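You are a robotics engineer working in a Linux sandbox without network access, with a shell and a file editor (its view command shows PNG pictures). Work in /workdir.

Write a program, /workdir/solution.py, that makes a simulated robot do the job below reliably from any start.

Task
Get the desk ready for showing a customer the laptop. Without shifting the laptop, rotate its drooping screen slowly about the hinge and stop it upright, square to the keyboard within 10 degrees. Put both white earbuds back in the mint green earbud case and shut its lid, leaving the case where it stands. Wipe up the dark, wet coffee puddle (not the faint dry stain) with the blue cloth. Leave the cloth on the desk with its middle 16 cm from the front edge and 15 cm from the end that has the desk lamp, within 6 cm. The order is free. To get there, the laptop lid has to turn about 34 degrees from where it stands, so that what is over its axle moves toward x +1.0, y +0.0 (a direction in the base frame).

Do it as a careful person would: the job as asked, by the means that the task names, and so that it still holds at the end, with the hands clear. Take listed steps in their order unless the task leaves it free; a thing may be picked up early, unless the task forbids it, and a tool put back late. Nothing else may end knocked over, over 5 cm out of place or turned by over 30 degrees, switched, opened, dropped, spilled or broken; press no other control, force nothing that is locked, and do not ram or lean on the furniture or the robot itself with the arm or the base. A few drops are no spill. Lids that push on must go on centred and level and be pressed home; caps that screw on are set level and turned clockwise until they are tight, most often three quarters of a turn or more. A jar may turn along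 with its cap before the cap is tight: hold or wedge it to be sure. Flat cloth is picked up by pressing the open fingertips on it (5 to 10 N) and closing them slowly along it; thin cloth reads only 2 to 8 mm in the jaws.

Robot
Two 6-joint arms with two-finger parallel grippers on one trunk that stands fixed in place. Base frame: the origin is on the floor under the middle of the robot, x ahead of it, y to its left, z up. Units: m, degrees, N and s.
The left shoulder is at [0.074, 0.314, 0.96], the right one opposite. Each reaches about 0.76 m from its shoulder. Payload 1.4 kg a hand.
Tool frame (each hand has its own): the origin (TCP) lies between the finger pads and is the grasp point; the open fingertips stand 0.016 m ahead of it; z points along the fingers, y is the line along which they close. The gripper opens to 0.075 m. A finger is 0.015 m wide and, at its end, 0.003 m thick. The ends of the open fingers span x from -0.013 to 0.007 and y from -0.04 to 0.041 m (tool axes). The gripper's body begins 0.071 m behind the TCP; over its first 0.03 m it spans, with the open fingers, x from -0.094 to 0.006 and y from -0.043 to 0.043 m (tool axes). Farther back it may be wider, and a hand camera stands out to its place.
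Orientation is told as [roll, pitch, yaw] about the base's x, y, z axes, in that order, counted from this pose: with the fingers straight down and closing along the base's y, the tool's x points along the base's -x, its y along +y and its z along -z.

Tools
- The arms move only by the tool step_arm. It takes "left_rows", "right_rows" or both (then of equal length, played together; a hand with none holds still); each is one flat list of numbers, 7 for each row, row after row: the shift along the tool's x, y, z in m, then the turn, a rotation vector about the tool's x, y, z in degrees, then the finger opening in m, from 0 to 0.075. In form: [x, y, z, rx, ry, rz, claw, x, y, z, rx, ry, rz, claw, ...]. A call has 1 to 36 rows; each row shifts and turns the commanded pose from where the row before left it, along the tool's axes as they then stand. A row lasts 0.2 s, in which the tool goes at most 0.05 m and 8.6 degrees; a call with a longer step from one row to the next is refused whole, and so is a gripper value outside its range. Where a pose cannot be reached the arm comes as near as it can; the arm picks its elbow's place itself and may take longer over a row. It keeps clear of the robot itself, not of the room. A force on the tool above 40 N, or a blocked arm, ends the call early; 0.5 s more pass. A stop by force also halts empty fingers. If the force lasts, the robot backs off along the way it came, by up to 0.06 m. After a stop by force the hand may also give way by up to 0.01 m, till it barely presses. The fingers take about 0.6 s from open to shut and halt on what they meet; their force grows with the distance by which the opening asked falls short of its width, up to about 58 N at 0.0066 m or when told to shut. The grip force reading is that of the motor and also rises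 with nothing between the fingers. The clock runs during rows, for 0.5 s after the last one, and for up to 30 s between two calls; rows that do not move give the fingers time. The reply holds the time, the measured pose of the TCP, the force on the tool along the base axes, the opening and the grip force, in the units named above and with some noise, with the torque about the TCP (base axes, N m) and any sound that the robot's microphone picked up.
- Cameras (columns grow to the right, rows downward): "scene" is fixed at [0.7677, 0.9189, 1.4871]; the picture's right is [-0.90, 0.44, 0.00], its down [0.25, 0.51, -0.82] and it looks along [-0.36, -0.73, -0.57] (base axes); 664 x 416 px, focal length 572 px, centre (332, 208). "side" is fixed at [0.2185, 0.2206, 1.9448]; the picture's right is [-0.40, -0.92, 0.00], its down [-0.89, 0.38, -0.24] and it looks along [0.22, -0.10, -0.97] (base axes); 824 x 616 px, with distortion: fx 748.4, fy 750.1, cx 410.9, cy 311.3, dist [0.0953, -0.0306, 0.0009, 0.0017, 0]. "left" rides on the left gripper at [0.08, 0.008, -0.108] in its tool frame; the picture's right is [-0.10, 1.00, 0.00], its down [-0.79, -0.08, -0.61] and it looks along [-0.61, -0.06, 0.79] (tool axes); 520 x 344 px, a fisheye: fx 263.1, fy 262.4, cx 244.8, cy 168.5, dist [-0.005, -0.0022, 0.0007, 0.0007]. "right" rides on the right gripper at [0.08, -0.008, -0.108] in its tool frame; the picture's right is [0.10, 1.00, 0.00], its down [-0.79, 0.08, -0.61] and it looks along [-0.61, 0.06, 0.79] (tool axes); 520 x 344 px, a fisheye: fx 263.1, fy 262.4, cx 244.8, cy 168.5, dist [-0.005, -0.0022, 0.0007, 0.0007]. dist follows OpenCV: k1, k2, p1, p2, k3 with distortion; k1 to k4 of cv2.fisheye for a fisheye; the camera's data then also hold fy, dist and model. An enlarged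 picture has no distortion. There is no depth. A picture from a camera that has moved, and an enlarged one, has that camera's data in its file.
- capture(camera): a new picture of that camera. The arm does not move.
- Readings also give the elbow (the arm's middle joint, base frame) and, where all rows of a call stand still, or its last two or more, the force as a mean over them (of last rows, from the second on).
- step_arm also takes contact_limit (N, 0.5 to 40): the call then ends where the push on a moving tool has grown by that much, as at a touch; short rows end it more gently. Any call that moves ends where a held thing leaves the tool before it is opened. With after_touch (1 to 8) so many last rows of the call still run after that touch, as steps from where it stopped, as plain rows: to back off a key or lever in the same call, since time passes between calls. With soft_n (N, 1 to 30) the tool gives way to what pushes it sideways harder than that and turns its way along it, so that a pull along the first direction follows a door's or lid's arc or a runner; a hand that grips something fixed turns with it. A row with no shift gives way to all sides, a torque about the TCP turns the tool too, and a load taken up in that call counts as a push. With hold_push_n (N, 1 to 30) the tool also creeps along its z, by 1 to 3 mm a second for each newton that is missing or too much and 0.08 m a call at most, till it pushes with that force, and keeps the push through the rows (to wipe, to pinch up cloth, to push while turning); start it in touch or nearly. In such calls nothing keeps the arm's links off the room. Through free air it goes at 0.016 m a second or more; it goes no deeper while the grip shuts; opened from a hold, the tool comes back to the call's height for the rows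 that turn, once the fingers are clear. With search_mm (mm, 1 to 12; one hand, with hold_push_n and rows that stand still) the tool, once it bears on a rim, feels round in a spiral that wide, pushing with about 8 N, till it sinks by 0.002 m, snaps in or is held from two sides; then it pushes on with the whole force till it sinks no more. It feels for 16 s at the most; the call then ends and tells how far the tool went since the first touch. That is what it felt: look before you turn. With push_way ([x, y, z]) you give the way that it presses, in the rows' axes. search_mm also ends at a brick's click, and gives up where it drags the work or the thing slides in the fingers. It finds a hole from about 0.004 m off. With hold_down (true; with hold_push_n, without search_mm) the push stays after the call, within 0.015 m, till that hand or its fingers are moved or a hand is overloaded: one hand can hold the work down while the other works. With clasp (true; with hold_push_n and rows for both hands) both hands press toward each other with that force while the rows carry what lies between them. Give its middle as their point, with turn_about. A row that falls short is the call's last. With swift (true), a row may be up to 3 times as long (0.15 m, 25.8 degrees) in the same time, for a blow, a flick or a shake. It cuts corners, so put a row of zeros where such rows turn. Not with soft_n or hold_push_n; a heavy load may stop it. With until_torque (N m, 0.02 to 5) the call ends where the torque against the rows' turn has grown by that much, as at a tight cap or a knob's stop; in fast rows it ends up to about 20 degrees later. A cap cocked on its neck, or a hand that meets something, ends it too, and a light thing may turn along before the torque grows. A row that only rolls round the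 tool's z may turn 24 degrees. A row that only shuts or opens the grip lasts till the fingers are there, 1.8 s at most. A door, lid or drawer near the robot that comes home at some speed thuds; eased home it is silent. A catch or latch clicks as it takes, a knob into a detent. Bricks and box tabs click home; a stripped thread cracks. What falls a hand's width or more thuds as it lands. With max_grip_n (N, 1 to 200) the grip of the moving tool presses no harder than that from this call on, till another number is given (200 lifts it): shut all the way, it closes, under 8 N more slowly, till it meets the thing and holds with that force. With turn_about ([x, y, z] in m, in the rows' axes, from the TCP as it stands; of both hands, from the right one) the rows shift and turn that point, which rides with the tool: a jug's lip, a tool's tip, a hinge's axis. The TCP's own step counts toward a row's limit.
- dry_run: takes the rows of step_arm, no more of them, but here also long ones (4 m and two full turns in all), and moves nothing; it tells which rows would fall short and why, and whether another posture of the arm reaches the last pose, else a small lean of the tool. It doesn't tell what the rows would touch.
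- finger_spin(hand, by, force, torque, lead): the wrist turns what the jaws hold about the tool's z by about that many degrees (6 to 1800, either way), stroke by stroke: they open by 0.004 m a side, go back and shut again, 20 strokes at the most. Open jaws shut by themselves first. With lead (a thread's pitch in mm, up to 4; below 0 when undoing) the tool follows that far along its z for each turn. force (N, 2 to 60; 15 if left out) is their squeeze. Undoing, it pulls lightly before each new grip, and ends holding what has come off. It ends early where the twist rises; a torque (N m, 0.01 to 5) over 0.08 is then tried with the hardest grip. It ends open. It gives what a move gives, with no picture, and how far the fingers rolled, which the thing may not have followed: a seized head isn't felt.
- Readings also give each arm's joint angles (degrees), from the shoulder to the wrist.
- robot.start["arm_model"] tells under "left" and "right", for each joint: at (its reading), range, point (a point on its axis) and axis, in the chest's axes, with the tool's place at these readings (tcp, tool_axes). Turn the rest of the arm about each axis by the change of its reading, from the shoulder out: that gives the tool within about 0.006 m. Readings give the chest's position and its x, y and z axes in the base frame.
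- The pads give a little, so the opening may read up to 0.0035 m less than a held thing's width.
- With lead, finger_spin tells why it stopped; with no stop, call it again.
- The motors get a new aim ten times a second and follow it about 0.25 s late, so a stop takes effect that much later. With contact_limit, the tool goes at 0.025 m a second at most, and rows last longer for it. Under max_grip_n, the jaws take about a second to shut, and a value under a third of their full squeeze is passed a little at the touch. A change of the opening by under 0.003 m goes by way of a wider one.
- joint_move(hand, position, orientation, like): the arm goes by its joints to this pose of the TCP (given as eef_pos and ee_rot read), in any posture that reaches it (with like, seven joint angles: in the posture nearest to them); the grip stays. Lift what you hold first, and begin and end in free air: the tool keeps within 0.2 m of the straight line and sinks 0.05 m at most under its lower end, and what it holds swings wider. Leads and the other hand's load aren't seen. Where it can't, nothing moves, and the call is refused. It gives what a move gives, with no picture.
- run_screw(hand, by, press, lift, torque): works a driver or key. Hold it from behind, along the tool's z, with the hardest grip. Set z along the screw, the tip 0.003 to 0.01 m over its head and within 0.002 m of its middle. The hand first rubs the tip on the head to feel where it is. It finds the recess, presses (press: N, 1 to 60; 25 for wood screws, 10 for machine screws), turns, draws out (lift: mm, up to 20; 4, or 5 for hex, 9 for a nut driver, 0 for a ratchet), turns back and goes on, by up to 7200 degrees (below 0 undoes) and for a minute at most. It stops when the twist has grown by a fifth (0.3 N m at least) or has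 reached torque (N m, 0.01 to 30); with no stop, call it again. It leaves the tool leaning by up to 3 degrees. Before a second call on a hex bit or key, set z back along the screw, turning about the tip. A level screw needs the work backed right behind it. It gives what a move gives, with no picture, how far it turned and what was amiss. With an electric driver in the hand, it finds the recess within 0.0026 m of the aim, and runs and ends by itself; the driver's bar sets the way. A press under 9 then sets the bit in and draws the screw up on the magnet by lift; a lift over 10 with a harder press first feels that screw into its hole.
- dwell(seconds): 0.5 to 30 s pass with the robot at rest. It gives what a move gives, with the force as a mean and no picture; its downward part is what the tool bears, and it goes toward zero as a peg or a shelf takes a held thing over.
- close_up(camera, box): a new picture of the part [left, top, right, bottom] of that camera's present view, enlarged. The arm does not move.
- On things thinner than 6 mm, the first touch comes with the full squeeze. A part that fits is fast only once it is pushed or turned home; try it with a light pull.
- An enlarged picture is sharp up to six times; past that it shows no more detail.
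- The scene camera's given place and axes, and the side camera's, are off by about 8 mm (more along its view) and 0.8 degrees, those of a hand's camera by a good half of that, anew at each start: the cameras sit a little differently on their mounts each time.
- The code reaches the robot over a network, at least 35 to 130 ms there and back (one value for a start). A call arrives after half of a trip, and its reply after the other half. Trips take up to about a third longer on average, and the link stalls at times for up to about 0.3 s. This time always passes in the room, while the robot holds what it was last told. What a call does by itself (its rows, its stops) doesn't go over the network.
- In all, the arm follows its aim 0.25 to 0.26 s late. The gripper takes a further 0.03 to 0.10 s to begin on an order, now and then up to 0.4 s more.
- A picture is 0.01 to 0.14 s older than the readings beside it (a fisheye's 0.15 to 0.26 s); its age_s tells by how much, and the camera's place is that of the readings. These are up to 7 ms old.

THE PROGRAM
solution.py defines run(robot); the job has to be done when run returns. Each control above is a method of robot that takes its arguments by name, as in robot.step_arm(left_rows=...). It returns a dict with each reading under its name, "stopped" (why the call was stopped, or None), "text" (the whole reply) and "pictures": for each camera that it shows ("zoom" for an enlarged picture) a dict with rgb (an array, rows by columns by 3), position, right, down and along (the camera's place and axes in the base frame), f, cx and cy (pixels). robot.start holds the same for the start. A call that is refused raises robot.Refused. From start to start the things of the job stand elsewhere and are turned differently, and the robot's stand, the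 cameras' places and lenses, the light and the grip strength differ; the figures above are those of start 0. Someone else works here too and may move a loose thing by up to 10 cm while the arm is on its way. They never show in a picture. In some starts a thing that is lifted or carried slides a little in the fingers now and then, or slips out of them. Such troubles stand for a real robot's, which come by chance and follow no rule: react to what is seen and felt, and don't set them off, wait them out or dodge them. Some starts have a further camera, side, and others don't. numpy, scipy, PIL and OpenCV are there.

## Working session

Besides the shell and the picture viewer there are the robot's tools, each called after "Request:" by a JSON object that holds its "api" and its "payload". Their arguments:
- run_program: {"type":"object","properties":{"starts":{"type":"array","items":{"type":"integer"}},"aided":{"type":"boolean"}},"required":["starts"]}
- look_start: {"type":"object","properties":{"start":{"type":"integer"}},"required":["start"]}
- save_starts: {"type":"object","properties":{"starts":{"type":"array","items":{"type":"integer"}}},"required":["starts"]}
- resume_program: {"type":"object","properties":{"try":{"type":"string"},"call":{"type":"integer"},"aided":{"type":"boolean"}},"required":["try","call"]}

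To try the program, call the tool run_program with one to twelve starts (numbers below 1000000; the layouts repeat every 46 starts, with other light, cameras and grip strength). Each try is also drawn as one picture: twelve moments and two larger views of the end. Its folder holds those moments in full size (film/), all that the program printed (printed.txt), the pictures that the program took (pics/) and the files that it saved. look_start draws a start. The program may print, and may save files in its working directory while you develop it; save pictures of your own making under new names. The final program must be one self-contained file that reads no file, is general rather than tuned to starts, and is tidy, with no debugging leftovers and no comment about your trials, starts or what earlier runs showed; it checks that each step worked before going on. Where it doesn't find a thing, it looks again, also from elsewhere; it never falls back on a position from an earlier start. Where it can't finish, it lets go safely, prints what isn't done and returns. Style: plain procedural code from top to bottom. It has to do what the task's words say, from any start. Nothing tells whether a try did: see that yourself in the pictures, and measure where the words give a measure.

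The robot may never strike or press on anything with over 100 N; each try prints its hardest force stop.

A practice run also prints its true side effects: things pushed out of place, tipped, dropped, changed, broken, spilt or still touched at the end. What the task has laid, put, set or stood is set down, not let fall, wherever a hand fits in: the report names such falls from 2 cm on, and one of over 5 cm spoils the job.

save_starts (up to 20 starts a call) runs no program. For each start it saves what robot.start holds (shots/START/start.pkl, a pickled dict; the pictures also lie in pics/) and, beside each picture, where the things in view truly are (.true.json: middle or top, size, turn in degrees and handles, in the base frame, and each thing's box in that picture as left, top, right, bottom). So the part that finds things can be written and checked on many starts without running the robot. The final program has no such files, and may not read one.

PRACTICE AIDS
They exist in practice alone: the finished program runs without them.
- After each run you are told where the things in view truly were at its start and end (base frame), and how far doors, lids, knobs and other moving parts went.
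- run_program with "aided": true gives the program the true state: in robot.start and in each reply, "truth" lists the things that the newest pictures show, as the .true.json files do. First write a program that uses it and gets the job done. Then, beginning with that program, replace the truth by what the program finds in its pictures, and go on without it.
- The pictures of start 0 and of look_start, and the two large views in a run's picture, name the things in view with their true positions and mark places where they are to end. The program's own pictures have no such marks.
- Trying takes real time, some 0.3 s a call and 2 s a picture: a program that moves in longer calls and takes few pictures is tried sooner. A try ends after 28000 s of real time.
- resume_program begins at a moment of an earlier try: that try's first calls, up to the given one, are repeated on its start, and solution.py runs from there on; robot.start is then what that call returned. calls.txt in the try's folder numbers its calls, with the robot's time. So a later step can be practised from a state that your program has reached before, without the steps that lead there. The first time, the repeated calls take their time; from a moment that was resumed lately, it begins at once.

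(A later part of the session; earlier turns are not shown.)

```bash
cd /workdir && cat src/50_find.py
```

```text
# ---------------------------------------------------------------- finding things

def finger_edges(view, offsets):
    """How sharply the fingertips' outline shows, if the camera sat off its place by each offset."""
    p, R, opening = view["hand"]
    back, heel, toe, outer, flank = [(-0.0209, 0, -0.004), (-0.0042, 0, 0.016), (0.0049, 0.0007, 0.016),
                                     (0.0049, 0.0031, 0.016), (0.0049, 0.0067, -0.004)]
    edges = np.linspace([back, heel, toe, outer], [heel, toe, outer, flank], 10, axis=1) + [0, opening / 2, 0]
    edges = p + np.concatenate([edges, edges * [1, -1, 1]])[:, 1:-1] @ R.T
    along = np.diff(project(view, edges[:, [0, -1]]), axis=1)[..., None]
    along /= np.linalg.norm(along, axis=2, keepdims=True)
    pixels = project(view, edges - (offsets @ R.T)[:, None, None]).astype(np.float32).reshape(len(offsets), -1, 2)
    picture = np.log(cv2.GaussianBlur(view["rgb"].astype(np.float32), (0, 0), 0.7) + 8)
    du, dv = (cv2.remap(cv2.Sobel(picture, cv2.CV_32F, *order), pixels[..., 0], pixels[..., 1], cv2.INTER_LINEAR)
              .reshape(len(offsets), 8, -1, 3) for order in ((1, 0), (0, 1)))
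    return np.sqrt(np.abs(du * along[:, :, 1] - dv * along[:, :, 0]).mean(-1)).mean(-1) @ np.tile([1, 1, 0.7, 1.5], 2)


def find_mount(hand, views):
    """How far a hand's camera sits from its given place, told by where it sees the open fingertips."""
    best = np.zeros(3)
    for steps, size in ((12, 0.001), (5, 0.00025)):
        across = np.arange(-steps, steps + 1) * size
        offsets = best + np.stack(grid(across, across, np.arange(-7, 8) * 2.5 * size), -1) @ camera_in_hand[hand][1].T
        best = offsets[sum(finger_edges(view, offsets) for view in views).argmax()]
    return best


def is_grey(level, red, blue):
    return (np.abs(red) < 0.07) & (np.abs(blue) < 0.07) & (level < 1.45)


def is_brown(red, blue, least):
    return (red > 0.4 * least) & (blue < -0.3 * least) & (red - blue > least)


def find_desk(views):
    """The desk's front corner at the lamp's end (the right one), and the way from the front edge inward."""
    span = np.arange(-1.0, 1.001, 0.004)
    floor, beyond = np.zeros((2, len(span), len(span)), np.float32)
    for view in views:
        points = level_points(np.zeros(3), 0, span, span, DESK_Z - 0.008)
        level, red, blue, clear = sample(view, points)
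        steep = (view["position"][2] - DESK_Z) / np.linalg.norm(points - view["position"], axis=-1)
        weight = clear * (0.25 * steep ** 2 if view["camera"] in HANDS else steep)
        brown, white = is_brown(red, blue, 0.2), (level > 1.55) & (np.abs(red) + np.abs(blue) < 0.14)
        floor += weight * (1.0 * brown - is_grey(level, red, blue))
        beyond += weight * (1.0 * (brown | white) - is_grey(level, red, blue))

    def steps(evidence, yaw, axis):
        """For lines across one axis: how well the near side looks like no desk, and the far side like desk."""
        turned = cv2.warpAffine(evidence, cv2.getRotationMatrix2D((len(span) // 2,) * 2, -yaw, 1), evidence.shape)
        near, far = (ndimage.uniform_filter1d(np.roll(turned, k, axis), 8, axis) for k in (4, -4))
        return np.sqrt(np.maximum(near, 0) * np.maximum(-far, 0))

    yaws = np.arange(-80.0, 80.1, 1.0)
    fronts = np.array([steps(floor, yaw, 0).sum(1) * (span > 0.1) * (span < 0.6) for yaw in yaws])
    i, j = np.unravel_index(fronts.argmax(), fronts.shape)
    ends = steps(beyond, yaws[i], 1)[j:j + 130].sum(0) * (span < 0)
    if fronts.max() < 8 or ends.max() < 4:
        return None
    corner = DESK_Z * UP + span[j] * heading(yaws[i]) + span[ends.argmax()] * heading(yaws[i] + 90)
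    equations = []
    for view, (side, length) in itertools.product(views, ((0, 0.9), (1, -0.55))):
        for inward, along, weight in desk_edge(view, corner, yaws[i] + 90 * side, length):
            equations.append(weight * np.array([1 - side, side, -along, inward]))
    equations = np.vstack(equations + [0.3 * np.eye(3, 4)])
    x, y, twist = np.linalg.lstsq(equations[:, :3], equations[:, 3], rcond=None)[0]
    return dict(at=corner + turn(2, yaws[i]) @ [x, y, 0], yaw=yaws[i] + np.degrees(twist))


def desk_edge(view, corner, yaw, length):
    """Weighted points of the innermost long edge near a line through the corner, with desk on its inner side."""
    inward, along = np.arange(-0.04, 0.075, 0.002), np.linspace(0, length, int(abs(length) / 0.01))
    points = level_points(corner, yaw, inward, along)
    level, red, blue, clear = sample(view, points)
    brighter, redder = (np.roll(a, -2, 0) - np.roll(a, 2, 0) for a in (np.log(level + 0.05), red - blue))
    change = np.maximum(brighter, 0) / 0.3 + np.maximum(-brighter - 0.3, 0) / 0.2 + np.maximum(-redder, 0) / 0.2
    edge = np.minimum(change, 1) * (change > 0.4) * np.roll(is_grey(level, red, blue) & clear, -3, 0) * np.roll(clear, 3, 0)
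    edge[:3] = edge[-3:] = 0
    slants = np.tan(np.radians(np.arange(-5, 5.1, 0.25)))[:, None, None]
    rows = np.arange(len(inward))[:, None] + np.round(slants * (along - along.mean()) / 0.002).astype(int)
    lines = edge[np.clip(rows, 0, len(inward) - 1), np.arange(len(along))]
    votes = ndimage.gaussian_filter1d(lines.sum(-1), 1.0, axis=1)
    slant = votes.max(1).argmax()
    peaks = (votes[slant] == ndimage.maximum_filter1d(votes[slant], 5)) & (votes[slant] > max(0.7 * votes.max(), 10))
    if not peaks.any():
        return []
    row = np.flatnonzero(peaks)[-1]
    on = np.flatnonzero(lines[slant, row] > 0)
    rows = rows[slant, row, on]
    sight = np.linalg.norm(points[rows, on] - view["position"], axis=1)
    error = sight * (0.06 if view["camera"] in HANDS else 0.01) * sight / (view["position"][2] - DESK_Z)
    return zip(inward[rows], along[on], 0.01 / error)


def desk_points(step, z=DESK_Z):
    """A grid over the part of the desk on which the job's things can lie."""
    return level_points(world["desk"]["at"], world["desk"]["yaw"], np.arange(0.002, 0.6, step), np.arange(0.002, 1.0, step), z)


def share_in_sight(blob, clear, margin=3):
    """The share of a blob's rim that nothing hides, judged some pixels outside it."""
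    return clear[np.abs(ndimage.distance_transform_edt(blob == 0) - margin) < 0.7].mean()


def is_cloth(level, red, blue):
    """Blue, or the greenish grey that it turns where it has taken up coffee."""
    return (red < -0.05) & (red > -0.35) & (red + blue > -0.18) & (red + blue < 0) & (level > 0.45)


def is_mint(level, red, blue):
    return (red * level < -0.14) & (red < -0.09) & (blue < 0.015) & (blue > 0.62 * red)


def is_coffee(level, red, blue):
    return is_brown(red, blue, 0.5) & (level < 0.62)


def find_cloth(view):
    """The points of the desk that the cloth covers, and the share of its outline that lies in clear sight."""
    points = desk_points(0.003, DESK_Z + 0.012)
    *colour, clear = sample(view, points)
    mask = is_cloth(*(cv2.GaussianBlur(layer, (0, 0), 1.0) for layer in colour)) & clear
    mask = ndimage.binary_closing(ndimage.binary_opening(mask, iterations=3), iterations=3)
    for blob in blobs(mask, 400)[:1]:
        blob = ndimage.binary_fill_holes(blob)
        return points[blob], share_in_sight(blob, clear, 12 if view["camera"] in HANDS else 3)
    return None, 0.0


def find_puddle(view):
    """The points of the desk that the puddle covers, its glints included."""
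    points = desk_points(0.002)[8:]
    *colour, clear = sample(view, points)
    coffee = ndimage.binary_opening(is_coffee(*colour) & clear)
    for blob in blobs(ndimage.binary_closing(coffee, iterations=3), 400)[:1]:
        hull = np.zeros(blob.shape, np.uint8)
        cv2.fillConvexPoly(hull, cv2.convexHull(np.argwhere(blob)[:, ::-1].astype(np.int32)), 1)
        if share_in_sight(hull, clear) > 0.97:
            return points[(hull > 0) & ndimage.binary_fill_holes(ndimage.binary_closing(blob | (colour[0] > 1.3), iterations=2))]
    return None


def find_cloth_shift(view, cloth):
    """How far the cloth lies from the points that it was thought to cover, though part of it may be hidden."""
    span = np.arange(-0.12, 0.121, 0.006)
    shifts = np.stack(grid(span, span, [0]), -1)
    *colour, clear = sample(view, shifts[:, None] + cloth[::len(cloth) // 200 + 1])
    match = (clear * (2 * is_cloth(*colour) - 1)).mean(-1) - 0.7 * np.linalg.norm(shifts, axis=1)
    return shifts[match.argmax()] if match.max() > 0.15 else None


def find_wet(view):
    """The points in and round the puddle's place that still show coffee, or None if that place is hidden."""
    points = desk_points(0.002)[12:]
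    level, red, blue, clear = sample(view, points)
    screen = np.zeros_like(view["clear"])
    for box in obstacles().get("screen", []):
        cover(screen, view, box_corners(*box))
    clear &= cv2.remap(screen, project(view, points).astype(np.float32), None, cv2.INTER_NEAREST) == 0
    clear &= ~ndimage.binary_dilation(ndimage.binary_opening(is_cloth(level, red, blue), iterations=2), iterations=8)
    away = cKDTree(world["puddle"]).query(points, distance_upper_bound=0.05)[0]
    if not np.any(away < 0.015) or clear[away < 0.015].mean() < 0.97:
        return None
    tint = cv2.GaussianBlur(red - blue, (0, 0), 1.0)
    wet = clear & (away < 0.03) & (tint - np.percentile(tint[clear & (away < 0.05)], 30) > 0.08)
    wet &= ~ndimage.binary_propagation(np.arange(len(wet))[:, None] + 0 * wet == 0, mask=tint > 0.3)
    return points[sum(blobs(wet, 6), np.zeros_like(wet))]


def rounded_squares(rings):
    """Points of a half of the case, which is given by how far its wall draws in at some heights."""
    circle = heading(np.arange(5, 360, 10))
    square = np.sign(circle) * np.abs(circle) ** 0.65
    return np.vstack([square * [TUB_TO_HINGE - inset, TUB_HALF - inset, 0] + z * UP for z, inset in rings])


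TUB_SHAPE = rounded_squares([(-0.013, 0.006), (-0.0087, 0.0012), (-0.005, 0), (-0.001, 0)])
LID_SHAPE = rounded_squares([(0.0003, 0), (0.0045, 0.0004), (0.0087, 0.0021), (0.0108, 0.0055)]) - [TUB_TO_HINGE, 0, 0]
LUG_SHAPE = box_corners(np.array([-0.027, 0, -0.0057]), np.eye(3), np.array([0.0066, 0.0033, 0.0027]))


def case_misfit(pose, view, outline):
    """How far, in mm, the pixels of an outline lie from that of the case. The pose holds its x, y, z and yaw,
    the lid's angle, and the errors of the camera's pitch and roll."""
    middle, axes = pose[:3], turn(0, pose[5]) @ turn(1, pose[6]) @ turn(2, pose[3])
    normals = heading(np.arange(0, 360, 6))[:, :2].T
    bodies = (TUB_SHAPE, LUG_SHAPE, LID_SHAPE @ turn(1, pose[4]).T + [TUB_TO_HINGE, 0, 0])
    outside = [(outline @ normals - (project(view, middle + body @ axes.T) @ normals).max(0)).max(1) for body in bodies]
    return (np.min(outside, 0) - 0.8) * 1000 * np.linalg.norm(middle - view["position"]) / view["f"] + 0.3


def find_mint(view):
    """Where on the desk the largest mint green patch lies."""
    points = desk_points(0.002, TUB_RIM_Z) - 0.06 * heading(world["desk"]["yaw"])
    *colour, clear = sample(view, points)
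    mint = ndimage.binary_closing(is_mint(*colour) & clear & (colour[0] > 0.8), iterations=3)
    for blob in blobs(ndimage.binary_opening(ndimage.binary_fill_holes(mint), iterations=2), 150):
        return points[blob].mean(0)
    return None


def mint_outline(view, near):
    """The pixels round what is mint green near a place that nothing hides, and their share of all its outline."""
    level, red, blue, _ = np.moveaxis(cv2.GaussianBlur(view["layers"], (0, 0), 0.6), -1, 0)
    millimetre = view["f"] / np.linalg.norm(near - view["position"]) / 1000
    region, hull = np.zeros((2,) + level.shape, np.uint8)
    cover(region, view, near + 0.012 * UP + 0.085 * heading(np.arange(0, 360, 20)) @ view["axes"].T)
    gap = np.ones((int(2 * millimetre + 1) | 1,) * 2)
    parts = blobs(cv2.morphologyEx(region * is_mint(level, red, blue), cv2.MORPH_CLOSE, gap), 60 * millimetre ** 2)
    if not parts:
        return np.zeros((0, 2)), 0.0
    cv2.fillConvexPoly(hull, cv2.convexHull(np.argwhere(sum(parts))[:, ::-1].astype(np.int32)), 1)
    mask = cv2.morphologyEx(hull * (np.any(parts, 0) | (view["rgb"][..., 1] > 235)), cv2.MORPH_CLOSE, gap)
    outline = np.vstack(cv2.findContours(mask, cv2.RETR_EXTERNAL, cv2.CHAIN_APPROX_NONE)[0])[:, 0]
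    clear = cv2.erode(view["clear"], np.ones((int(3 * millimetre + 2) | 1,) * 2), borderValue=0)[outline[:, 1], outline[:, 0]] > 0
    return outline[clear][::clear.sum() // 120 + 1], clear.mean()


def find_case(view, known=None, angles=(LID_OPEN,)):
    """The case's pose from its outline. A hand's camera also tells how high it lies for that hand."""
    near = known["at"] if known else find_mint(view)
    outline, share = ([], 0) if near is None else mint_outline(view, near)
    if share < (0.35 if known else 0.6):
        return None
    size, eye = np.array([0.001, 0.001, 0.001, 2, 2, 2, 2]), view["position"]
    hold = np.array([0, 0, 150, 0, 0.2, 0.7, 0.7] if view["camera"] in HANDS else [0, 0, 3000, 0, 0.15, 5, 5])

    def fit_from(pose, angle, lenient):
        def errors(d):
            off = case_misfit(pose + d * size, view, outline)
            return np.append(off / (1 + (off / 0.8) ** 2) ** lenient, hold * (pose + d * size - [0, 0, TUB_RIM_Z, 0, angle, 0, 0]))
        fit = least_squares(errors, np.zeros(7), max_nfev=30)
        return fit.cost, pose + fit.x * size, angle

    starts = [(known["at"], known["yaw"], angle) for angle in angles] if known else []
    for yaw, angle in itertools.product([known["yaw"]] if known else range(0, 360, 45), angles):
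        middle = 0.45 * (TUB_TO_HINGE * heading(yaw) + lid_axes(yaw, angle) @ LID_SHAPE.mean(0)) - 0.003 * UP
        starts.append((on_level(eye, eye + rays(view, outline).mean(0), TUB_RIM_Z + middle[2]) - middle, yaw, angle))
    fits = [fit_from(np.array([*place, yaw, angle, 0, 0]), angle, 0.25) for place, yaw, angle in starts]
    pose = fit_from(*min(fits, key=lambda fit: fit[0])[1:], 0.47)[1]
    misfit = np.percentile(np.abs(case_misfit(pose, view, outline)), 70)
    if misfit > 1.0 + np.linalg.norm(near - eye) or abs(pose[2] - TUB_RIM_Z) > 0.02:
        return None
    return dict(at=pose[:3], yaw=pose[3], angle=pose[4], misfit=misfit, share=share)


def bud_axis(head, yaw):
    """Points along an earbud from its head to the end of its stem."""
    return head[..., None, :] + np.linspace(0, 0.019, 5)[:, None] * heading(yaw)[..., None, :]


def bud_contrast(view, centres, yaws):
    """For each place of the head and way of the stem: how much brighter an earbud would be than its surroundings."""
    sight = centres.mean(0) - view["position"]
    sight /= np.linalg.norm(sight)
    across = np.cross(sight, heading(yaws))
    across = (across / np.linalg.norm(across, axis=1, keepdims=True))[:, None]
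    along, stem = np.cross(across, sight), heading(yaws)[:, None]
    angles = np.radians(np.arange(0, 360, 15))[:, None]
    circle = np.cos(angles) * along + np.sin(angles) * across
    length = np.linspace(0.009, 0.019, 6)[:, None] * stem - 0.001 * UP
    parts = [0.0035 * circle[:, ::4], 0.002 * circle[:, 2::4], length, length + 0.006 * across, length - 0.006 * across,
             0.0088 * circle[:, 4:10], 0.0088 * circle[:, 9:15], 0.0088 * circle[:, 15:21],
             (BUD_STEM * stem + 0.006 * circle[:, [-4, -2, -1, 1, 2, 4]])]
    level, red, blue, clear = sample(view, centres[:, None, None] + np.concatenate(parts, 1))
    level = np.log(level + 0.03).reshape(len(centres), len(yaws), -1, 6)
    dim, level = np.sort(level[..., 0, :], -1)[..., :2].mean(-1), level.mean(-1)
    ground = np.sort(level[..., 3:], -1)
    contrast = 0.2 * (dim + level[..., 0] + level[..., 1]) + 0.4 * level[..., 2] - 0.5 * (ground[..., -1] + ground.mean(-1))
    contrast = np.minimum(contrast, 2.5 * (np.minimum(level[..., 2], dim) - ground[..., -2]))
    tint = np.sort((np.abs(red) + np.abs(blue)) * ~(is_brown(red, blue, 0.2) & (red + blue < 0)), -1)[..., -10]
    patchy = ground[..., -1] - ground[..., 0]
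    return contrast - 2 * np.maximum(tint - 0.13, 0) - np.maximum(patchy - 0.3, 0) - 2 * (~clear).mean(-1)


def bud_likeness(view, head, yaw):
    """How well the picture round a place correlates with the shape of an earbud that lies there."""
    distance = np.linalg.norm(head - view["position"])
    sight, stem = (head - view["position"]) / distance, heading(yaw) * (BUD_STEM - 0.0025) - 0.001 * UP
    stem -= sight * (stem @ sight)
    length = np.linalg.norm(stem)
    a, b = grid(np.arange(-0.015, length + 0.012, 0.001), np.arange(-0.015, 0.0151, 0.001))
    outside = np.minimum(np.hypot(a, b) - 0.0058, np.hypot(a - np.clip(a, 0, length), b) - 0.0026)
    level, _, _, clear = sample(view, head + (a[:, None] * stem + b[:, None] * np.cross(sight, stem)) / length)
    used = clear & (outside < 0.009)
    shape = np.tanh(-outside / (0.0006 + 0.5 * distance / view["f"]))
    trend = np.column_stack([np.ones_like(a), a, b])[used]
    both = np.column_stack([shape, np.log(level + 0.1)])[used]
    return np.corrcoef((both - trend @ np.linalg.lstsq(trend, both, rcond=None)[0]).T)[0, 1]


def find_buds(view, near=None, reach=0.15, z=BUD_Z):
    """The earbuds that lie on the desk, the plainest first."""
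    span = np.arange(-reach, reach, 0.0015)
    points = desk_points(0.0015, z) if near is None else level_points(near, 0, span, span, z)
    level, red, blue, clear = sample(view, points)
    light = np.log(level + 0.03)
    spot = cv2.GaussianBlur(light, (0, 0), 2) - cv2.medianBlur(np.uint8(np.clip(light * 50 + 180, 0, 255)), 25) / 50 + 3.6
    spot *= clear & (cv2.GaussianBlur(np.abs(red) + np.abs(blue), (0, 0), 2) < 0.16)
    peaks = (spot == ndimage.maximum_filter(spot, 7)) & (spot > 0.3)
    buds = []
    for head in points[peaks][np.argsort(-spot[peaks])][:60]:
        yaw = 0
        for size, yaws in ((0.0015, np.arange(0, 360, 15)), (0.0004, np.arange(-12, 13, 3))):
            centres = head + np.stack(grid(np.arange(-3, 4) * size, np.arange(-3, 4) * size, [0]), -1)
            contrast = bud_contrast(view, centres, yaw + yaws)
            i, j = np.unravel_index(contrast.argmax(), contrast.shape)
            head, yaw = centres[i], yaw + yaws[j]
            if contrast.max() < 0.2:
                break
        if contrast.max() > 0.3:
            buds.append(dict(at=head, yaw=yaw, contrast=contrast.max(), likeness=bud_likeness(view, head, yaw)))
    buds.sort(key=lambda bud: -bud["likeness"])
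    return [bud for i, bud in enumerate(buds) if bud["likeness"] > 0.6
            and all(apart(bud["at"], other["at"]) > 0.011 for other in buds[:i])]


def bud_outline(sight, yaws):
    """For each way of the stem: points round an earbud, the head's first, their normals, and which of them show."""
    R = turn(2, yaws)
    stem = R[:, None, :, 0]
    across = unit(np.cross(sight, stem))
    along = np.cross(across, unit(sight))
    angles = np.radians(np.arange(0, 360, 15))[:, None]
    circle = np.cos(angles) * along + np.sin(angles) * across
    bulge = circle @ R * BUD_HEAD
    extent = np.linalg.norm(bulge, 1.8, axis=-1)
    head = np.sign(bulge) * np.abs(bulge / extent[..., None]) ** 0.8 * BUD_HEAD @ R.transpose(0, 2, 1)
    normals, lengths = circle[:, [6] * 5 + [18] * 5 + [-4, -2, 0, 2, 4]], np.linspace(0.009, 0.0182, 5)
    axis = np.r_[lengths, lengths, [lengths[-1]] * 5][:, None] * stem - 0.003 * UP
    rod = axis + 0.0025 * normals
    from_axis = np.linalg.norm(np.cross(head[:, :, None] - axis[:, None, :5], unit(sight)), axis=-1).min(-1)
    outside = (rod @ circle.transpose(0, 2, 1) - extent[:, None]).max(-1)
    shown = np.hstack([(from_axis > 0.0036) & (np.cos(angles.T) < 0.9), outside > 0.0008])
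    return np.hstack([head, rod]), np.hstack([circle, normals]), shown


def bud_edges(view, light, centres, yaws, width, dark):
    """For each place of the head and way of the stem: how much of an earbud's outline shows as an edge (0 to 1).
    Where it is darker than its ground, an edge counts for the given share."""
    middle = centres.mean(0)
    edge, outward, shown = bud_outline(middle - view["position"], yaws)
    scale = np.linalg.norm(middle - view["position"]) / np.linalg.norm(centres - view["position"], axis=1)
    sides = []
    for offset in (-width, width):
        shape = (project(view, middle + edge + offset * outward) - project(view, middle)).reshape(-1, 2)
        pixels = (project(view, centres)[:, None] + scale[:, None, None] * shape).astype(np.float32)
        sides.append(cv2.remap(light, pixels, None, cv2.INTER_LINEAR).reshape(len(centres), len(yaws), -1))
    step = np.nan_to_num(sides[0] - sides[1], nan=0.04)
    score = np.tanh(step / 0.15) * np.where(step < 0, -dark, 1) + 0.05 * step.clip(0, 1)
    return (score * shown).sum(-1) / shown.sum(-1)


def trace_buds(view, near, reach, yaws=np.arange(0, 360, 10), dark=0.4, in_case=False):
    """The earbuds near a place, the plainest first, by their outline, which shows even in the hand's shadow.
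    On the desk they stand out by being lighter, in the case by being less green."""
    red, green = np.moveaxis(np.log(cv2.GaussianBlur(view["rgb"][..., :2].astype(np.float32), (0, 0), 1.2) + 6), -1, 0)
    light = np.where(view["clear"] > 0, 2 * (red - green) if in_case else red, np.nan)
    span, found = np.arange(-reach, reach, 0.001), []
    centres = level_points(near, 0, span, span, near[2])
    edges = bud_edges(view, light, centres.reshape(-1, 3), yaws, 0.0016, dark).reshape(len(span), len(span), -1)
    peaks = np.argwhere(edges == ndimage.maximum_filter(edges, 3))
    for i, j, k in peaks[np.argsort(-edges[tuple(peaks.T)])[:25]]:
        around = centres[i, j] + np.stack(grid(np.arange(-6, 7) * 0.0003, np.arange(-6, 7) * 0.0003, [0]), -1)
        turns = yaws[k] + np.arange(-6, 7, 2)
        fine = bud_edges(view, light, around, turns, 0.0008, dark)
        i, j = np.unravel_index(fine.argmax(), fine.shape)
        greenness = -sample(view, bud_axis(around[i], turns[j]))[1].mean()
        found.append(dict(at=around[i], yaw=turns[j], edges=fine.max() - in_case * max(greenness - 0.06, 0)))
    found.sort(key=lambda bud: -bud["edges"])
    return [bud for i, bud in enumerate(found) if all(apart(bud["at"], other["at"]) > 0.008 for other in found[:i])]


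def range_bud(view, bud, planes):
    """The middle of an earbud's head. How far off it is follows from its size, and from planes in which it should
    lie, each given by a point, a normal and the doubt along it."""
    sight = bud["at"] - view["position"]
    for span in (0.0016, 0.0009):
        edge, outward, shown = (a[0, :24] for a in bud_outline(sight, [bud["yaw"]]))
        steps = np.arange(-span, span, 0.00003)
        level, _, _, clear = sample(view, view["position"] + sight + edge + steps[:, None, None] * outward)
        slope = np.abs(ndimage.gaussian_filter1d(level, 6, 0, order=1)) / (level.mean(0) + 0.05)
        used = shown & clear.all(0) & (slope.max(0) > 0.004)
        plane = outward[[0, 6]]
        terms = np.column_stack([outward @ plane.T, (edge * outward).sum(1) / 0.006])[used]
        off = 1000 * steps[slope.argmax(0)][used]
        fit = least_squares(lambda x: np.append(terms @ x - off, 0.1 * x), np.zeros(3), loss="cauchy", f_scale=0.2)
        sight = (sight + fit.x[:2] @ plane / 1000) / (1 + fit.x[2] / 6)
    sharp = np.sum(np.abs(fit.fun[:-3]) < 0.3)
    planes = planes + [(view["position"] + sight, unit(sight), 0.0028 * max(16 / (sharp + 1), 1) ** 2)]
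    rate, way = np.array([(sight @ normal / doubt, (point - view["position"]) @ normal / doubt) for point, normal, doubt in planes]).T
    return view["position"] + sight * (rate @ way) / (rate @ rate)


def is_display(level, red, blue):
    return (red < -0.5) & (blue < -0.85 * red) & (level > 0.35)


def display_misfit(pose, view, outline):
    """By how many pixels some lines of sight miss the display's edge. The pose holds the hinge's x, y and yaw,
    the lid's angle, and the errors of the camera's pitch and roll."""
    corners = at_height(pose[:2], HINGE_Z) + DISPLAY @ lid_axes(pose[2], pose[3]).T - view["position"]
    normals = np.cross(corners, np.roll(corners, -1, 0))
    normals *= -np.sign(normals @ corners.mean(0))[:, None] / np.linalg.norm(normals, axis=1, keepdims=True)
    error = Rotation.from_rotvec(turn(2, pose[2]) @ [pose[4], pose[5], 0], degrees=True)
    return (error.apply(outline) @ normals.T).max(1) * view["f"]


def find_laptop(view):
    """The laptop's hinge and the angle of its lid, from the outline of the lit display."""
    level, red, blue, clear = np.moveaxis(view["layers"], -1, 0)
    lit = ndimage.binary_fill_holes(is_display(level, red, blue) & (clear > 0))
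    for core in blobs(ndimage.binary_opening(lit, iterations=6), 1200)[:1]:
        blob = ndimage.binary_dilation(core, iterations=8, mask=ndimage.binary_opening(lit))
        pixels = cv2.findContours(blob.astype(np.uint8), cv2.RETR_EXTERNAL, cv2.CHAIN_APPROX_NONE)[0][0][::2, 0]
        sights = rays(view, pixels)
        flat = sights @ view["axes"]
        flat = (flat[:, :2] / flat[:, 2:] * view["f"]).astype(np.float32)
        hull = cv2.convexHull(flat)
        inset = np.array([cv2.pointPolygonTest(hull, (float(u), float(v)), True) for u, v in flat])
        free = cv2.erode(clear, np.ones((7, 7)), borderValue=0)[pixels[:, 1], pixels[:, 0]] > 0
        outline, fits = sights[free & (inset < 2.5)], []
        middle = on_level(view["position"], view["position"] + sights.mean(0), HINGE_Z + 0.085)
        for twist, angle in itertools.product((-25, 0, 25), (55, 90)):
            yaw = world["desk"]["yaw"] + twist
            guess = np.array([*(middle - lid_axes(yaw, angle) @ DISPLAY.mean(0))[:2], yaw, angle, 0, 0])
            fits.append(least_squares(lambda x: np.append(display_misfit(x, view, outline) + 0.5, 0.7 * x[4:]), guess,
                                      x_scale=[0.005, 0.005, 1, 1, 1, 1], loss="cauchy", f_scale=1.0, max_nfev=60))
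        fit = min(fits, key=lambda fit: fit.cost)
        if free.mean() > 0.8 and (np.abs(fit.fun[:-2]) < 1.5).sum() > 0.45 * len(pixels):
            return dict(at=at_height(fit.x[:2], HINGE_Z), yaw=fit.x[2], angle=fit.x[3])
    return None
```

```bash
cd /workdir && cat src/60_laptop.py src/90_run.py
```

```text
# ---------------------------------------------------------------- getting ready, and looking round

def get_ready(robot):
    """Draw both hands back, learn where their cameras sit, and find the desk."""
    now.update(robot.start)
    lenses.update(robot.start["pictures"])
    for hand in HANDS:
        p, R = aim[hand] = sent[hand] = measured(hand)
        jaws[hand] = OPEN
        lens = lenses[hand]
        camera_in_hand[hand] = (R.T @ (lens["position"] - p), R.T @ lens_axes(lens))
    views = [read_picture(camera, picture) for camera, picture in lenses.items()]
    for hand in HANDS:
        travel(robot, hand, *posture(hand, bearing(aim[hand][0] - SHOULDER[hand]), 0.24, 0.96, 15))
        views.append(capture(robot, hand))
        mount[hand] = find_mount(hand, [view for view in views if view["camera"] == hand])
    views += [capture(robot, camera) for camera in fixed_cameras()]
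    desk = find_desk(views)
    for hand, swing in (("right", -30), ("right", 30), ("left", -30), ("right", -70)):
        if desk is None:
            travel(robot, hand, *posture(hand, swing, 0.26, 0.98, 10))
            views.append(capture(robot, hand))
            desk = find_desk(views)
    if desk is None:
        raise Trouble("the desk's edges are not to be seen")
    world["desk"] = desk


def fixed_cameras():
    return [camera for camera in ("side", "scene") if camera in lenses]


def on_desk(inward, leftward):
    """The point at given distances from the front edge and from the lamp's end."""
    return world["desk"]["at"] + turn(2, world["desk"]["yaw"]) @ [inward, leftward, 0]


def nearest_first(point):
    return sorted(HANDS, key=lambda hand: apart(point, SHOULDER[hand]))


def look_round(robot, near=None):
    """Views of the desk, one after the other: from the fixed cameras, then from the hands held over it."""
    for hand in HANDS:
        park(robot, hand)
    for camera in fixed_cameras():
        yield capture(robot, camera)
    places = [on_desk(x, y) for y in (0.3, 0.46, 0.14, 0.62) for x in (0.08, 0.28)]
    for place in places if near is None else [near] + sorted(places, key=lambda place: apart(place, near)):
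        for hand in nearest_first(place):
            if hand not in holding and overlook(robot, hand, place, 0.2):
                yield capture(robot, hand)
                break


def search(robot, finder, what, near=None):
    for view in look_round(robot, near):
        found = finder(view)
        if found is not None:
            return found
    raise Trouble(what + " is not to be seen")


def locate_cloth(robot, near=None):
    """Note where the cloth lies, and return the share of its rim that was in sight. The more views it takes,
    the more may stay hidden."""
    most = 0
    for count, view in enumerate(look_round(robot, near)):
        cloth, share = find_cloth(view)
        if share > most:
            most, world["cloth"] = share, cloth
        if most > 0.97 - 0.08 * count:
            return most
    raise Trouble("the cloth is not to be seen")


def find_cloth_and_puddle(robot):
    world["puddle"] = search(robot, find_puddle, "the puddle")
    locate_cloth(robot)


# ---------------------------------------------------------------- the laptop

def look_at_laptop(robot):
    for hand, swing in (("left", 0), ("left", -20), ("left", 25), ("right", 35), ("right", 10), ("right", -20)):
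        make_room(robot, hand)
        travel(robot, hand, *posture(hand, world["desk"]["yaw"] + swing, 0.24, 0.99, 50), OPEN, room=0.05)
        laptop = find_laptop(capture(robot, hand))
        if laptop is not None:
            return laptop
    raise Trouble("the laptop's display is not to be seen")


def turn_screen(robot, start, goal):
    """Set the open fingers astride the lid's top edge and lead it slowly round the hinge with one fingertip."""
    hinge, yaw = world["laptop"]["at"], world["laptop"]["yaw"]
    way, lever, plans = np.sign(goal - start), 0.163, []
    side, slant, tilt, across = grid([1, -1], np.arange(-10, 51, 5), np.arange(-40, 41, 10), np.arange(-0.06, 0.061, 0.03))
    R = turn(2, yaw) @ turn(1, -slant) @ attitude(90 * side, tilt)
    to_tcp = across[:, None] * heading(yaw + 90) - apply(R, TIP + way * side[:, None] * [0, OPEN / 2, 0])
    arc = lambda angles: hinge - lever * lid_axes(yaw, angles)[..., 0]
    entry = start - way * np.degrees(0.03 / lever)
    above = arc(entry) - 0.06 * lid_axes(yaw, start)[:, 0]
    cost = ((slant - max(90 - start, 15 * way)) / 12) ** 2 + (tilt / 20) ** 2 + (across / 0.04) ** 2
    for hand in HANDS:
        points = np.array([above, arc(goal) + 0.05 * UP, arc(goal + 7 * way), arc(entry)])[:, None] + to_tcp
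        plans.append((*best_pose(hand, points, R, cost, OPEN, ("screen",)), hand))
    cost, k, hand = min(plans)
    if not np.isfinite(cost):
        raise Trouble("neither hand reaches the laptop's lid")
    R, to_tcp = R[k], to_tcp[k]
    make_room(robot, hand)
    travel(robot, hand, above + to_tcp, R, OPEN, room=0.04)
    slide(robot, hand, arc(entry) + to_tcp, R, step=0.008)
    angles = np.linspace(entry, goal, int(abs(goal - entry) / 0.8) + 2)
    follow(robot, hand, arc(angles) + to_tcp, [R] * len(angles))
    angle = goal
    for _ in range(4):
        p, axes = measured(hand)
        tip = p + axes @ (TIP + way * side[k] * np.array([0, OPEN / 2, 0])) - hinge
        short = goal - np.degrees(np.arctan2(tip[2], -tip @ heading(yaw)))
        if way * short < 1 or abs(angle + short - goal) > 16:
            break
        angle += short
        slide(robot, hand, arc(angle) + to_tcp, R, step=0.002)
    world["laptop"]["angle"] = goal
    slide(robot, hand, arc(goal - 7 * way) + to_tcp, R, step=0.006)
    shift(robot, hand, 0.055 * UP)


def raise_screen(robot):
    laptop = world["laptop"] = look_at_laptop(robot)
    goal = 88.5
    for _ in range(4):
        if abs(laptop["angle"] - 90) < 5.5:
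            return
        turn_screen(robot, laptop["angle"] + goal - 90, goal)
        laptop["angle"] = look_at_laptop(robot)["angle"]
        goal += np.clip(0.4 * (90 - laptop["angle"]), -4, 4)
    if abs(laptop["angle"] - 90) > 8:
        raise Trouble("the screen stands at %.0f degrees" % laptop["angle"])


# ---------------------------------------------------------------- the job

def clear_hands(robot):
    let_go(robot)
    for hand in HANDS:
        park(robot, hand)


def attempt(robot, step, what):
    """Do a step and return whether it was finished; if not, tell what is not done."""
    try:
        step(robot)
        return True
    except (Trouble, robot.Refused) as trouble:
        print("Not done: %s (%s)." % (what, trouble))
        return False


def run(robot):
    if not attempt(robot, get_ready, "the whole job"):
        return
    for step, what in ((raise_screen, "setting the laptop's screen upright"),
                       (pack_case, "putting the earbuds away in their shut case"),
                       (clean_desk, "wiping up the puddle and putting the cloth by")):
        if not attempt(robot, step, what) and not attempt(robot, let_go, "letting go"):
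            return
    attempt(robot, clear_hands, "taking the hands clear of the desk")
```

```bash
cd /workdir && cat src/80_cloth.py
```

```text
# ---------------------------------------------------------------- the cloth and the puddle

CLOTH_GOAL = (0.16, 0.15)
DROPLET = 20  # points of 4 mm2
CARRY_Z, WAD_Z = DESK_Z + 0.17, DESK_Z + 0.02
WAD_SPINE, WAD_RADIUS, WAD_AHEAD = np.array([-0.04, 0, 0.04]), 0.05, 0.012


def plan_cloth_pose(hand, places, costs, opening, leans, sweep=None):
    """The cost and the pose of the best way to bring the fingertips straight down to one of some places. With sweep,
    they hold the cloth, whose middle is to come there and to move that far all round without meeting anything."""
    index, swing, tilt, lean = grid(range(len(places)), np.arange(-90, 91, 15), np.arange(-18, 43, 6), leans)
    place, cost = places[index.astype(int)], costs[index.astype(int)]
    outward = bearing(place - SHOULDER[hand])
    R = attitude(outward + swing, tilt, lean)
    p = place - apply(R, TIP)
    cost = cost + (swing / 45) ** 2 + ((tilt - 25) / 20) ** 2 + (lean / 10) ** 2
    if sweep is not None:
        p -= WAD_AHEAD * heading(outward + swing)
        wad, things = place[:, None] + heading(outward + swing)[:, None] * WAD_SPINE[:, None] + 0.01 * UP, obstacles()
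        for boxes, room, give in ((things.get("tub", []), 0.02, 0.007), ([BASE_PLATE, *things.get("laptop", [])], 0, 0.015)):
            cost += (np.maximum(sweep + room - gap_to_boxes(wad, WAD_RADIUS, boxes), 0) / give) ** 2
    around = [p + (sweep or 0) * heading(outward + a) for a in range(0, 360, 90)]
    points = np.array([p + 0.05 * UP, p * [1, 1, 0] + CARRY_Z * UP, *around])
    cost, k = best_pose(hand, points, R, cost, opening, ("desk",), 0.02 if sweep is None else 0.035, range(6 if sweep else 3))
    return cost, p[k], R[k]


def plan_pinch(hand, cloth):
    off = np.arange(0, 0.031, 0.005)
    middle = at_height(cloth.mean(0), DESK_Z + 0.008)
    return plan_cloth_pose(hand, middle - off[:, None] * heading(bearing(middle - SHOULDER[hand])), (off / 0.015) ** 2, OPEN, [0])


def wipe_radius(wet):
    return np.clip(np.linalg.norm(wet - wet.mean(0), axis=1).max() + 0.01, 0.02, 0.035)


def plan_wipe(hand, wet):
    middle = at_height(wet.mean(0), WAD_Z)
    return plan_cloth_pose(hand, middle[None], np.zeros(1), 0.01, np.arange(-24, 25, 12), wipe_radius(wet))


def plan_laying(hand):
    """As near to the cloth's place as the hand gets, with room left round the case."""
    inward, leftward = grid(np.arange(-0.02, 0.041, 0.02), np.r_[-0.035, -0.02:0.041:0.02, 0.1, 0.16])
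    places = np.array([at_height(on_desk(CLOTH_GOAL[0] + x, CLOTH_GOAL[1] + y), WAD_Z) for x, y in zip(inward, leftward)])
    return plan_cloth_pose(hand, places, np.minimum(np.hypot(inward, leftward) / 0.015, 4 + 10 * leftward) ** 2, 0.06, [-12, 0, 12], 0)


def plan_drag(hand, cloth):
    """The cost, the pose and the stroke of the best way to pull a far cloth nearer with the closed fingertips."""
    middle = cloth.mean(0)
    outward = bearing(middle - SHOULDER[hand])
    slant, length = grid(np.arange(-30, 31, 10), np.arange(0.03, 0.121, 0.01))
    strokes = -length[:, None] * heading((outward + world["desk"]["yaw"]) / 2 + slant)
    left = np.linalg.norm((middle + strokes - SHOULDER[hand])[:, :2], axis=1)
    cost = (length / 0.06) ** 2 + (slant / 25) ** 2 + (np.maximum(left - 0.645, 0) / 0.014) ** 2
    if "case" in world:
        gap = np.linalg.norm((cloth[::7] + strokes[:, None] - world["case"]["at"])[..., :2], axis=-1).min(1)
        cost += (np.maximum(0.05 - gap, 0) / 0.006) ** 2
    stroke, least = strokes[cost.argmin()], cost.min()
    off, swing, tilt, lean = grid(np.arange(0.01, 0.061, 0.005), [-90, -75, -60, 60, 75, 90], np.arange(-20, 31, 10), np.arange(30, 61, 5))
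    R = attitude(outward + swing, tilt, -np.sign(swing) * lean)
    p = at_height(middle, DESK_Z + 0.006) - off[:, None] * heading(outward) - apply(R, TIP)
    cost = ((off - 0.025) / 0.015) ** 2 + (lean / 40) ** 2 + (tilt / 30) ** 2
    cost, k = best_pose(hand, np.array([p + stroke, p + 0.05 * UP, p]), R, cost, 0.0, ("desk",), 0.012)
    return least + cost, p[k], R[k], stroke


def come_over_cloth(robot, hand, p, R, opening):
    """Go to a pose over the cloth and look. Returns how far it lies from where it was seen."""
    make_room(robot, hand)
    travel(robot, hand, p, R, opening, room=0.045)
    offset = find_cloth_shift(capture(robot, hand), world["cloth"])
    if offset is None or np.linalg.norm(offset) > 0.04:
        raise Trouble("the cloth is no longer where it was")
    return offset


def drag_cloth(robot, hand):
    _, p, R, stroke = plan_drag(hand, world["cloth"])
    come_over_cloth(robot, hand, p + 0.05 * UP, R, 0.0)
    slide(robot, hand, p + 0.015 * UP, R, step=0.008)
    p = touch_down(robot, hand, p, R, 4)
    slide(robot, hand, p + stroke, R, step=0.006, rest=2, force=3 * stroke / np.linalg.norm(stroke) - 4 * UP)
    slide(robot, hand, p + stroke + 0.06 * UP, R, step=0.008)


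def pinch_cloth(robot, hand, newtons):
    """Press the open fingertips on the cloth, close them slowly, and lift it clear of the desk."""
    p, R = plan_pinch(hand, world["cloth"])[1:]
    offset = come_over_cloth(robot, hand, p + 0.08 * UP, R, OPEN)
    if solve_joints(hand, p + offset, R)[1] > 0:
        p = p + offset
    slide(robot, hand, p + 0.015 * UP, R, step=0.008)
    p = touch_down(robot, hand, p, R, newtons)
    for opening in np.linspace(OPEN, 0, 6)[1:]:
        try:
            set_jaws(robot, hand, opening, rows=2, max_grip_n=200)
        except Slip:
            slide(robot, hand, p, R, step=0.003, force=-newtons * UP)
    holding[hand] = (p + 0.012 * UP, R)
    slide(robot, hand, at_height(p, CARRY_Z), R)
    check_cloth_held(hand)


def check_cloth_held(hand):
    if now[hand + "_gripper_width"] < 0.0015:
        raise Trouble("the cloth is not in the fingers")


def carry_cloth(robot, hand, p, R):
    travel(robot, hand, at_height(p, CARRY_Z), R, step=0.024, room=0.04)
    check_cloth_held(hand)


def wipe(robot, hand, wet, turns):
    """Press the gathered cloth on the wet place and rub it round in circles that widen and narrow again."""
    cost, p, R = plan_wipe(hand, wet)
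    if not np.isfinite(cost):
        raise Trouble("the %s hand does not reach the coffee" % hand)
    carry_cloth(robot, hand, p, R)
    slide(robot, hand, p + 0.015 * UP, R)
    p = touch_down(robot, hand, p, R, 7)
    angles = np.arange(20, 360 * turns + 1, 20)
    share = np.minimum(1, np.minimum(angles / 180, (360 * turns - angles) / 540))[:, None]
    points = p + wipe_radius(wet) * share * heading(angles)
    follow(robot, hand, points, [R] * len(angles), 3 * share * heading(angles + 90) - 7 * UP)
    slide(robot, hand, at_height(p, CARRY_Z), R)


def look_for_coffee(robot, view):
    """What is left of the puddle, from an enlarged picture where that takes in all of its place."""
    closer = close_up(robot, view["camera"], world["puddle"].mean(0), 0.11)
    wet = closer and find_wet(closer)
    return find_wet(view) if wet is None else wet


def wipe_up(robot, hand, wet):
    """Wipe till no coffee shows, with a look after each round."""
    for turns in (5, 3, 3, 3):
        wipe(robot, hand, wet, turns)
        _, p, R = plan_laying(hand)
        carry_cloth(robot, hand, off_the_plate(p), R)
        for camera in fixed_cameras():
            left = look_for_coffee(robot, capture(robot, camera))
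            if left is not None:
                wet = left
                break
        if not len(wet):
            return


def off_the_plate(p):
    """The nearest point at which the hanging cloth comes down clear of the robot's own base plate."""
    middle, _, half = BASE_PLATE
    away = (p - np.clip(p, middle - half, middle + half)) * [1, 1, 0]
    return p + unit(away) * max(0.085 - np.linalg.norm(away), 0)


def lay_cloth(robot, hand):
    cost, place, R = plan_laying(hand)
    if not np.isfinite(cost):
        raise Trouble("the %s hand does not reach the cloth's place" % hand)
    p = off_the_plate(place)
    carry_cloth(robot, hand, p, R)
    slide(robot, hand, p + 0.012 * UP, R, step=0.008)
    p = at_height(place, touch_down(robot, hand, p, R, 2)[2])
    slide(robot, hand, p, R, step=0.005, force=-2 * UP)
    set_jaws(robot, hand, 0.06, rows=4)
    del holding[hand]
    world["cloth"] = world["cloth"] + at_height(p, 0) - at_height(world["cloth"].mean(0), 0)
    slide(robot, hand, p + 0.1 * UP, R, step=0.008)


def use_cloth(robot, wet, newtons):
    """Take the cloth, wipe what is wet and lay it in its place; or, if it lies too far off, pull it nearer."""
    plans = []
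    for hand in HANDS:
        later = min(plan_wipe(hand, wet)[0] if len(wet) else 0, 200) + min(plan_laying(hand)[0], 40)
        pinch = plan_pinch(hand, world["cloth"])[0]
        far = not np.isfinite(pinch) and apart(world["cloth"].mean(0), SHOULDER[hand]) > 0.6
        plans.append((later + (10 + plan_drag(hand, world["cloth"])[0] if far else pinch), far, hand))
    cost, far, hand = min(plans)
    if not np.isfinite(cost):
        raise Trouble("neither hand reaches the cloth")
    if far:
        return drag_cloth(robot, hand)
    pinch_cloth(robot, hand, newtons)
    if len(wet) and np.isfinite(plan_wipe(hand, wet)[0]):
        wipe_up(robot, hand, wet)
    lay_cloth(robot, hand)


def clean_desk(robot):
    find_cloth_and_puddle(robot)
    wet, reason, newtons = world["puddle"], None, 7
    for tries in range(8):
        try:
            use_cloth(robot, wet, newtons)
        except Trouble as trouble:
            reason, newtons = trouble, min(newtons + 1.5, 10)
            let_go(robot)
        hidden = 1 - locate_cloth(robot, world["cloth"].mean(0))
        wet = search(robot, lambda view: look_for_coffee(robot, view), "the puddle's place", world["puddle"].mean(0))
        wet = wet if len(wet) > DROPLET else wet[:0]
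        off = apart(world["cloth"].mean(0), on_desk(*CLOTH_GOAL))
        if not len(wet) and off < min(0.04 + 0.004 * tries, 0.056) + 0.08 * hidden:
            return
    raise Trouble("%.0f cm2 of coffee show and the cloth lies %.0f cm off its place (%s)" % (0.04 * len(wet), 100 * off, reason))
```

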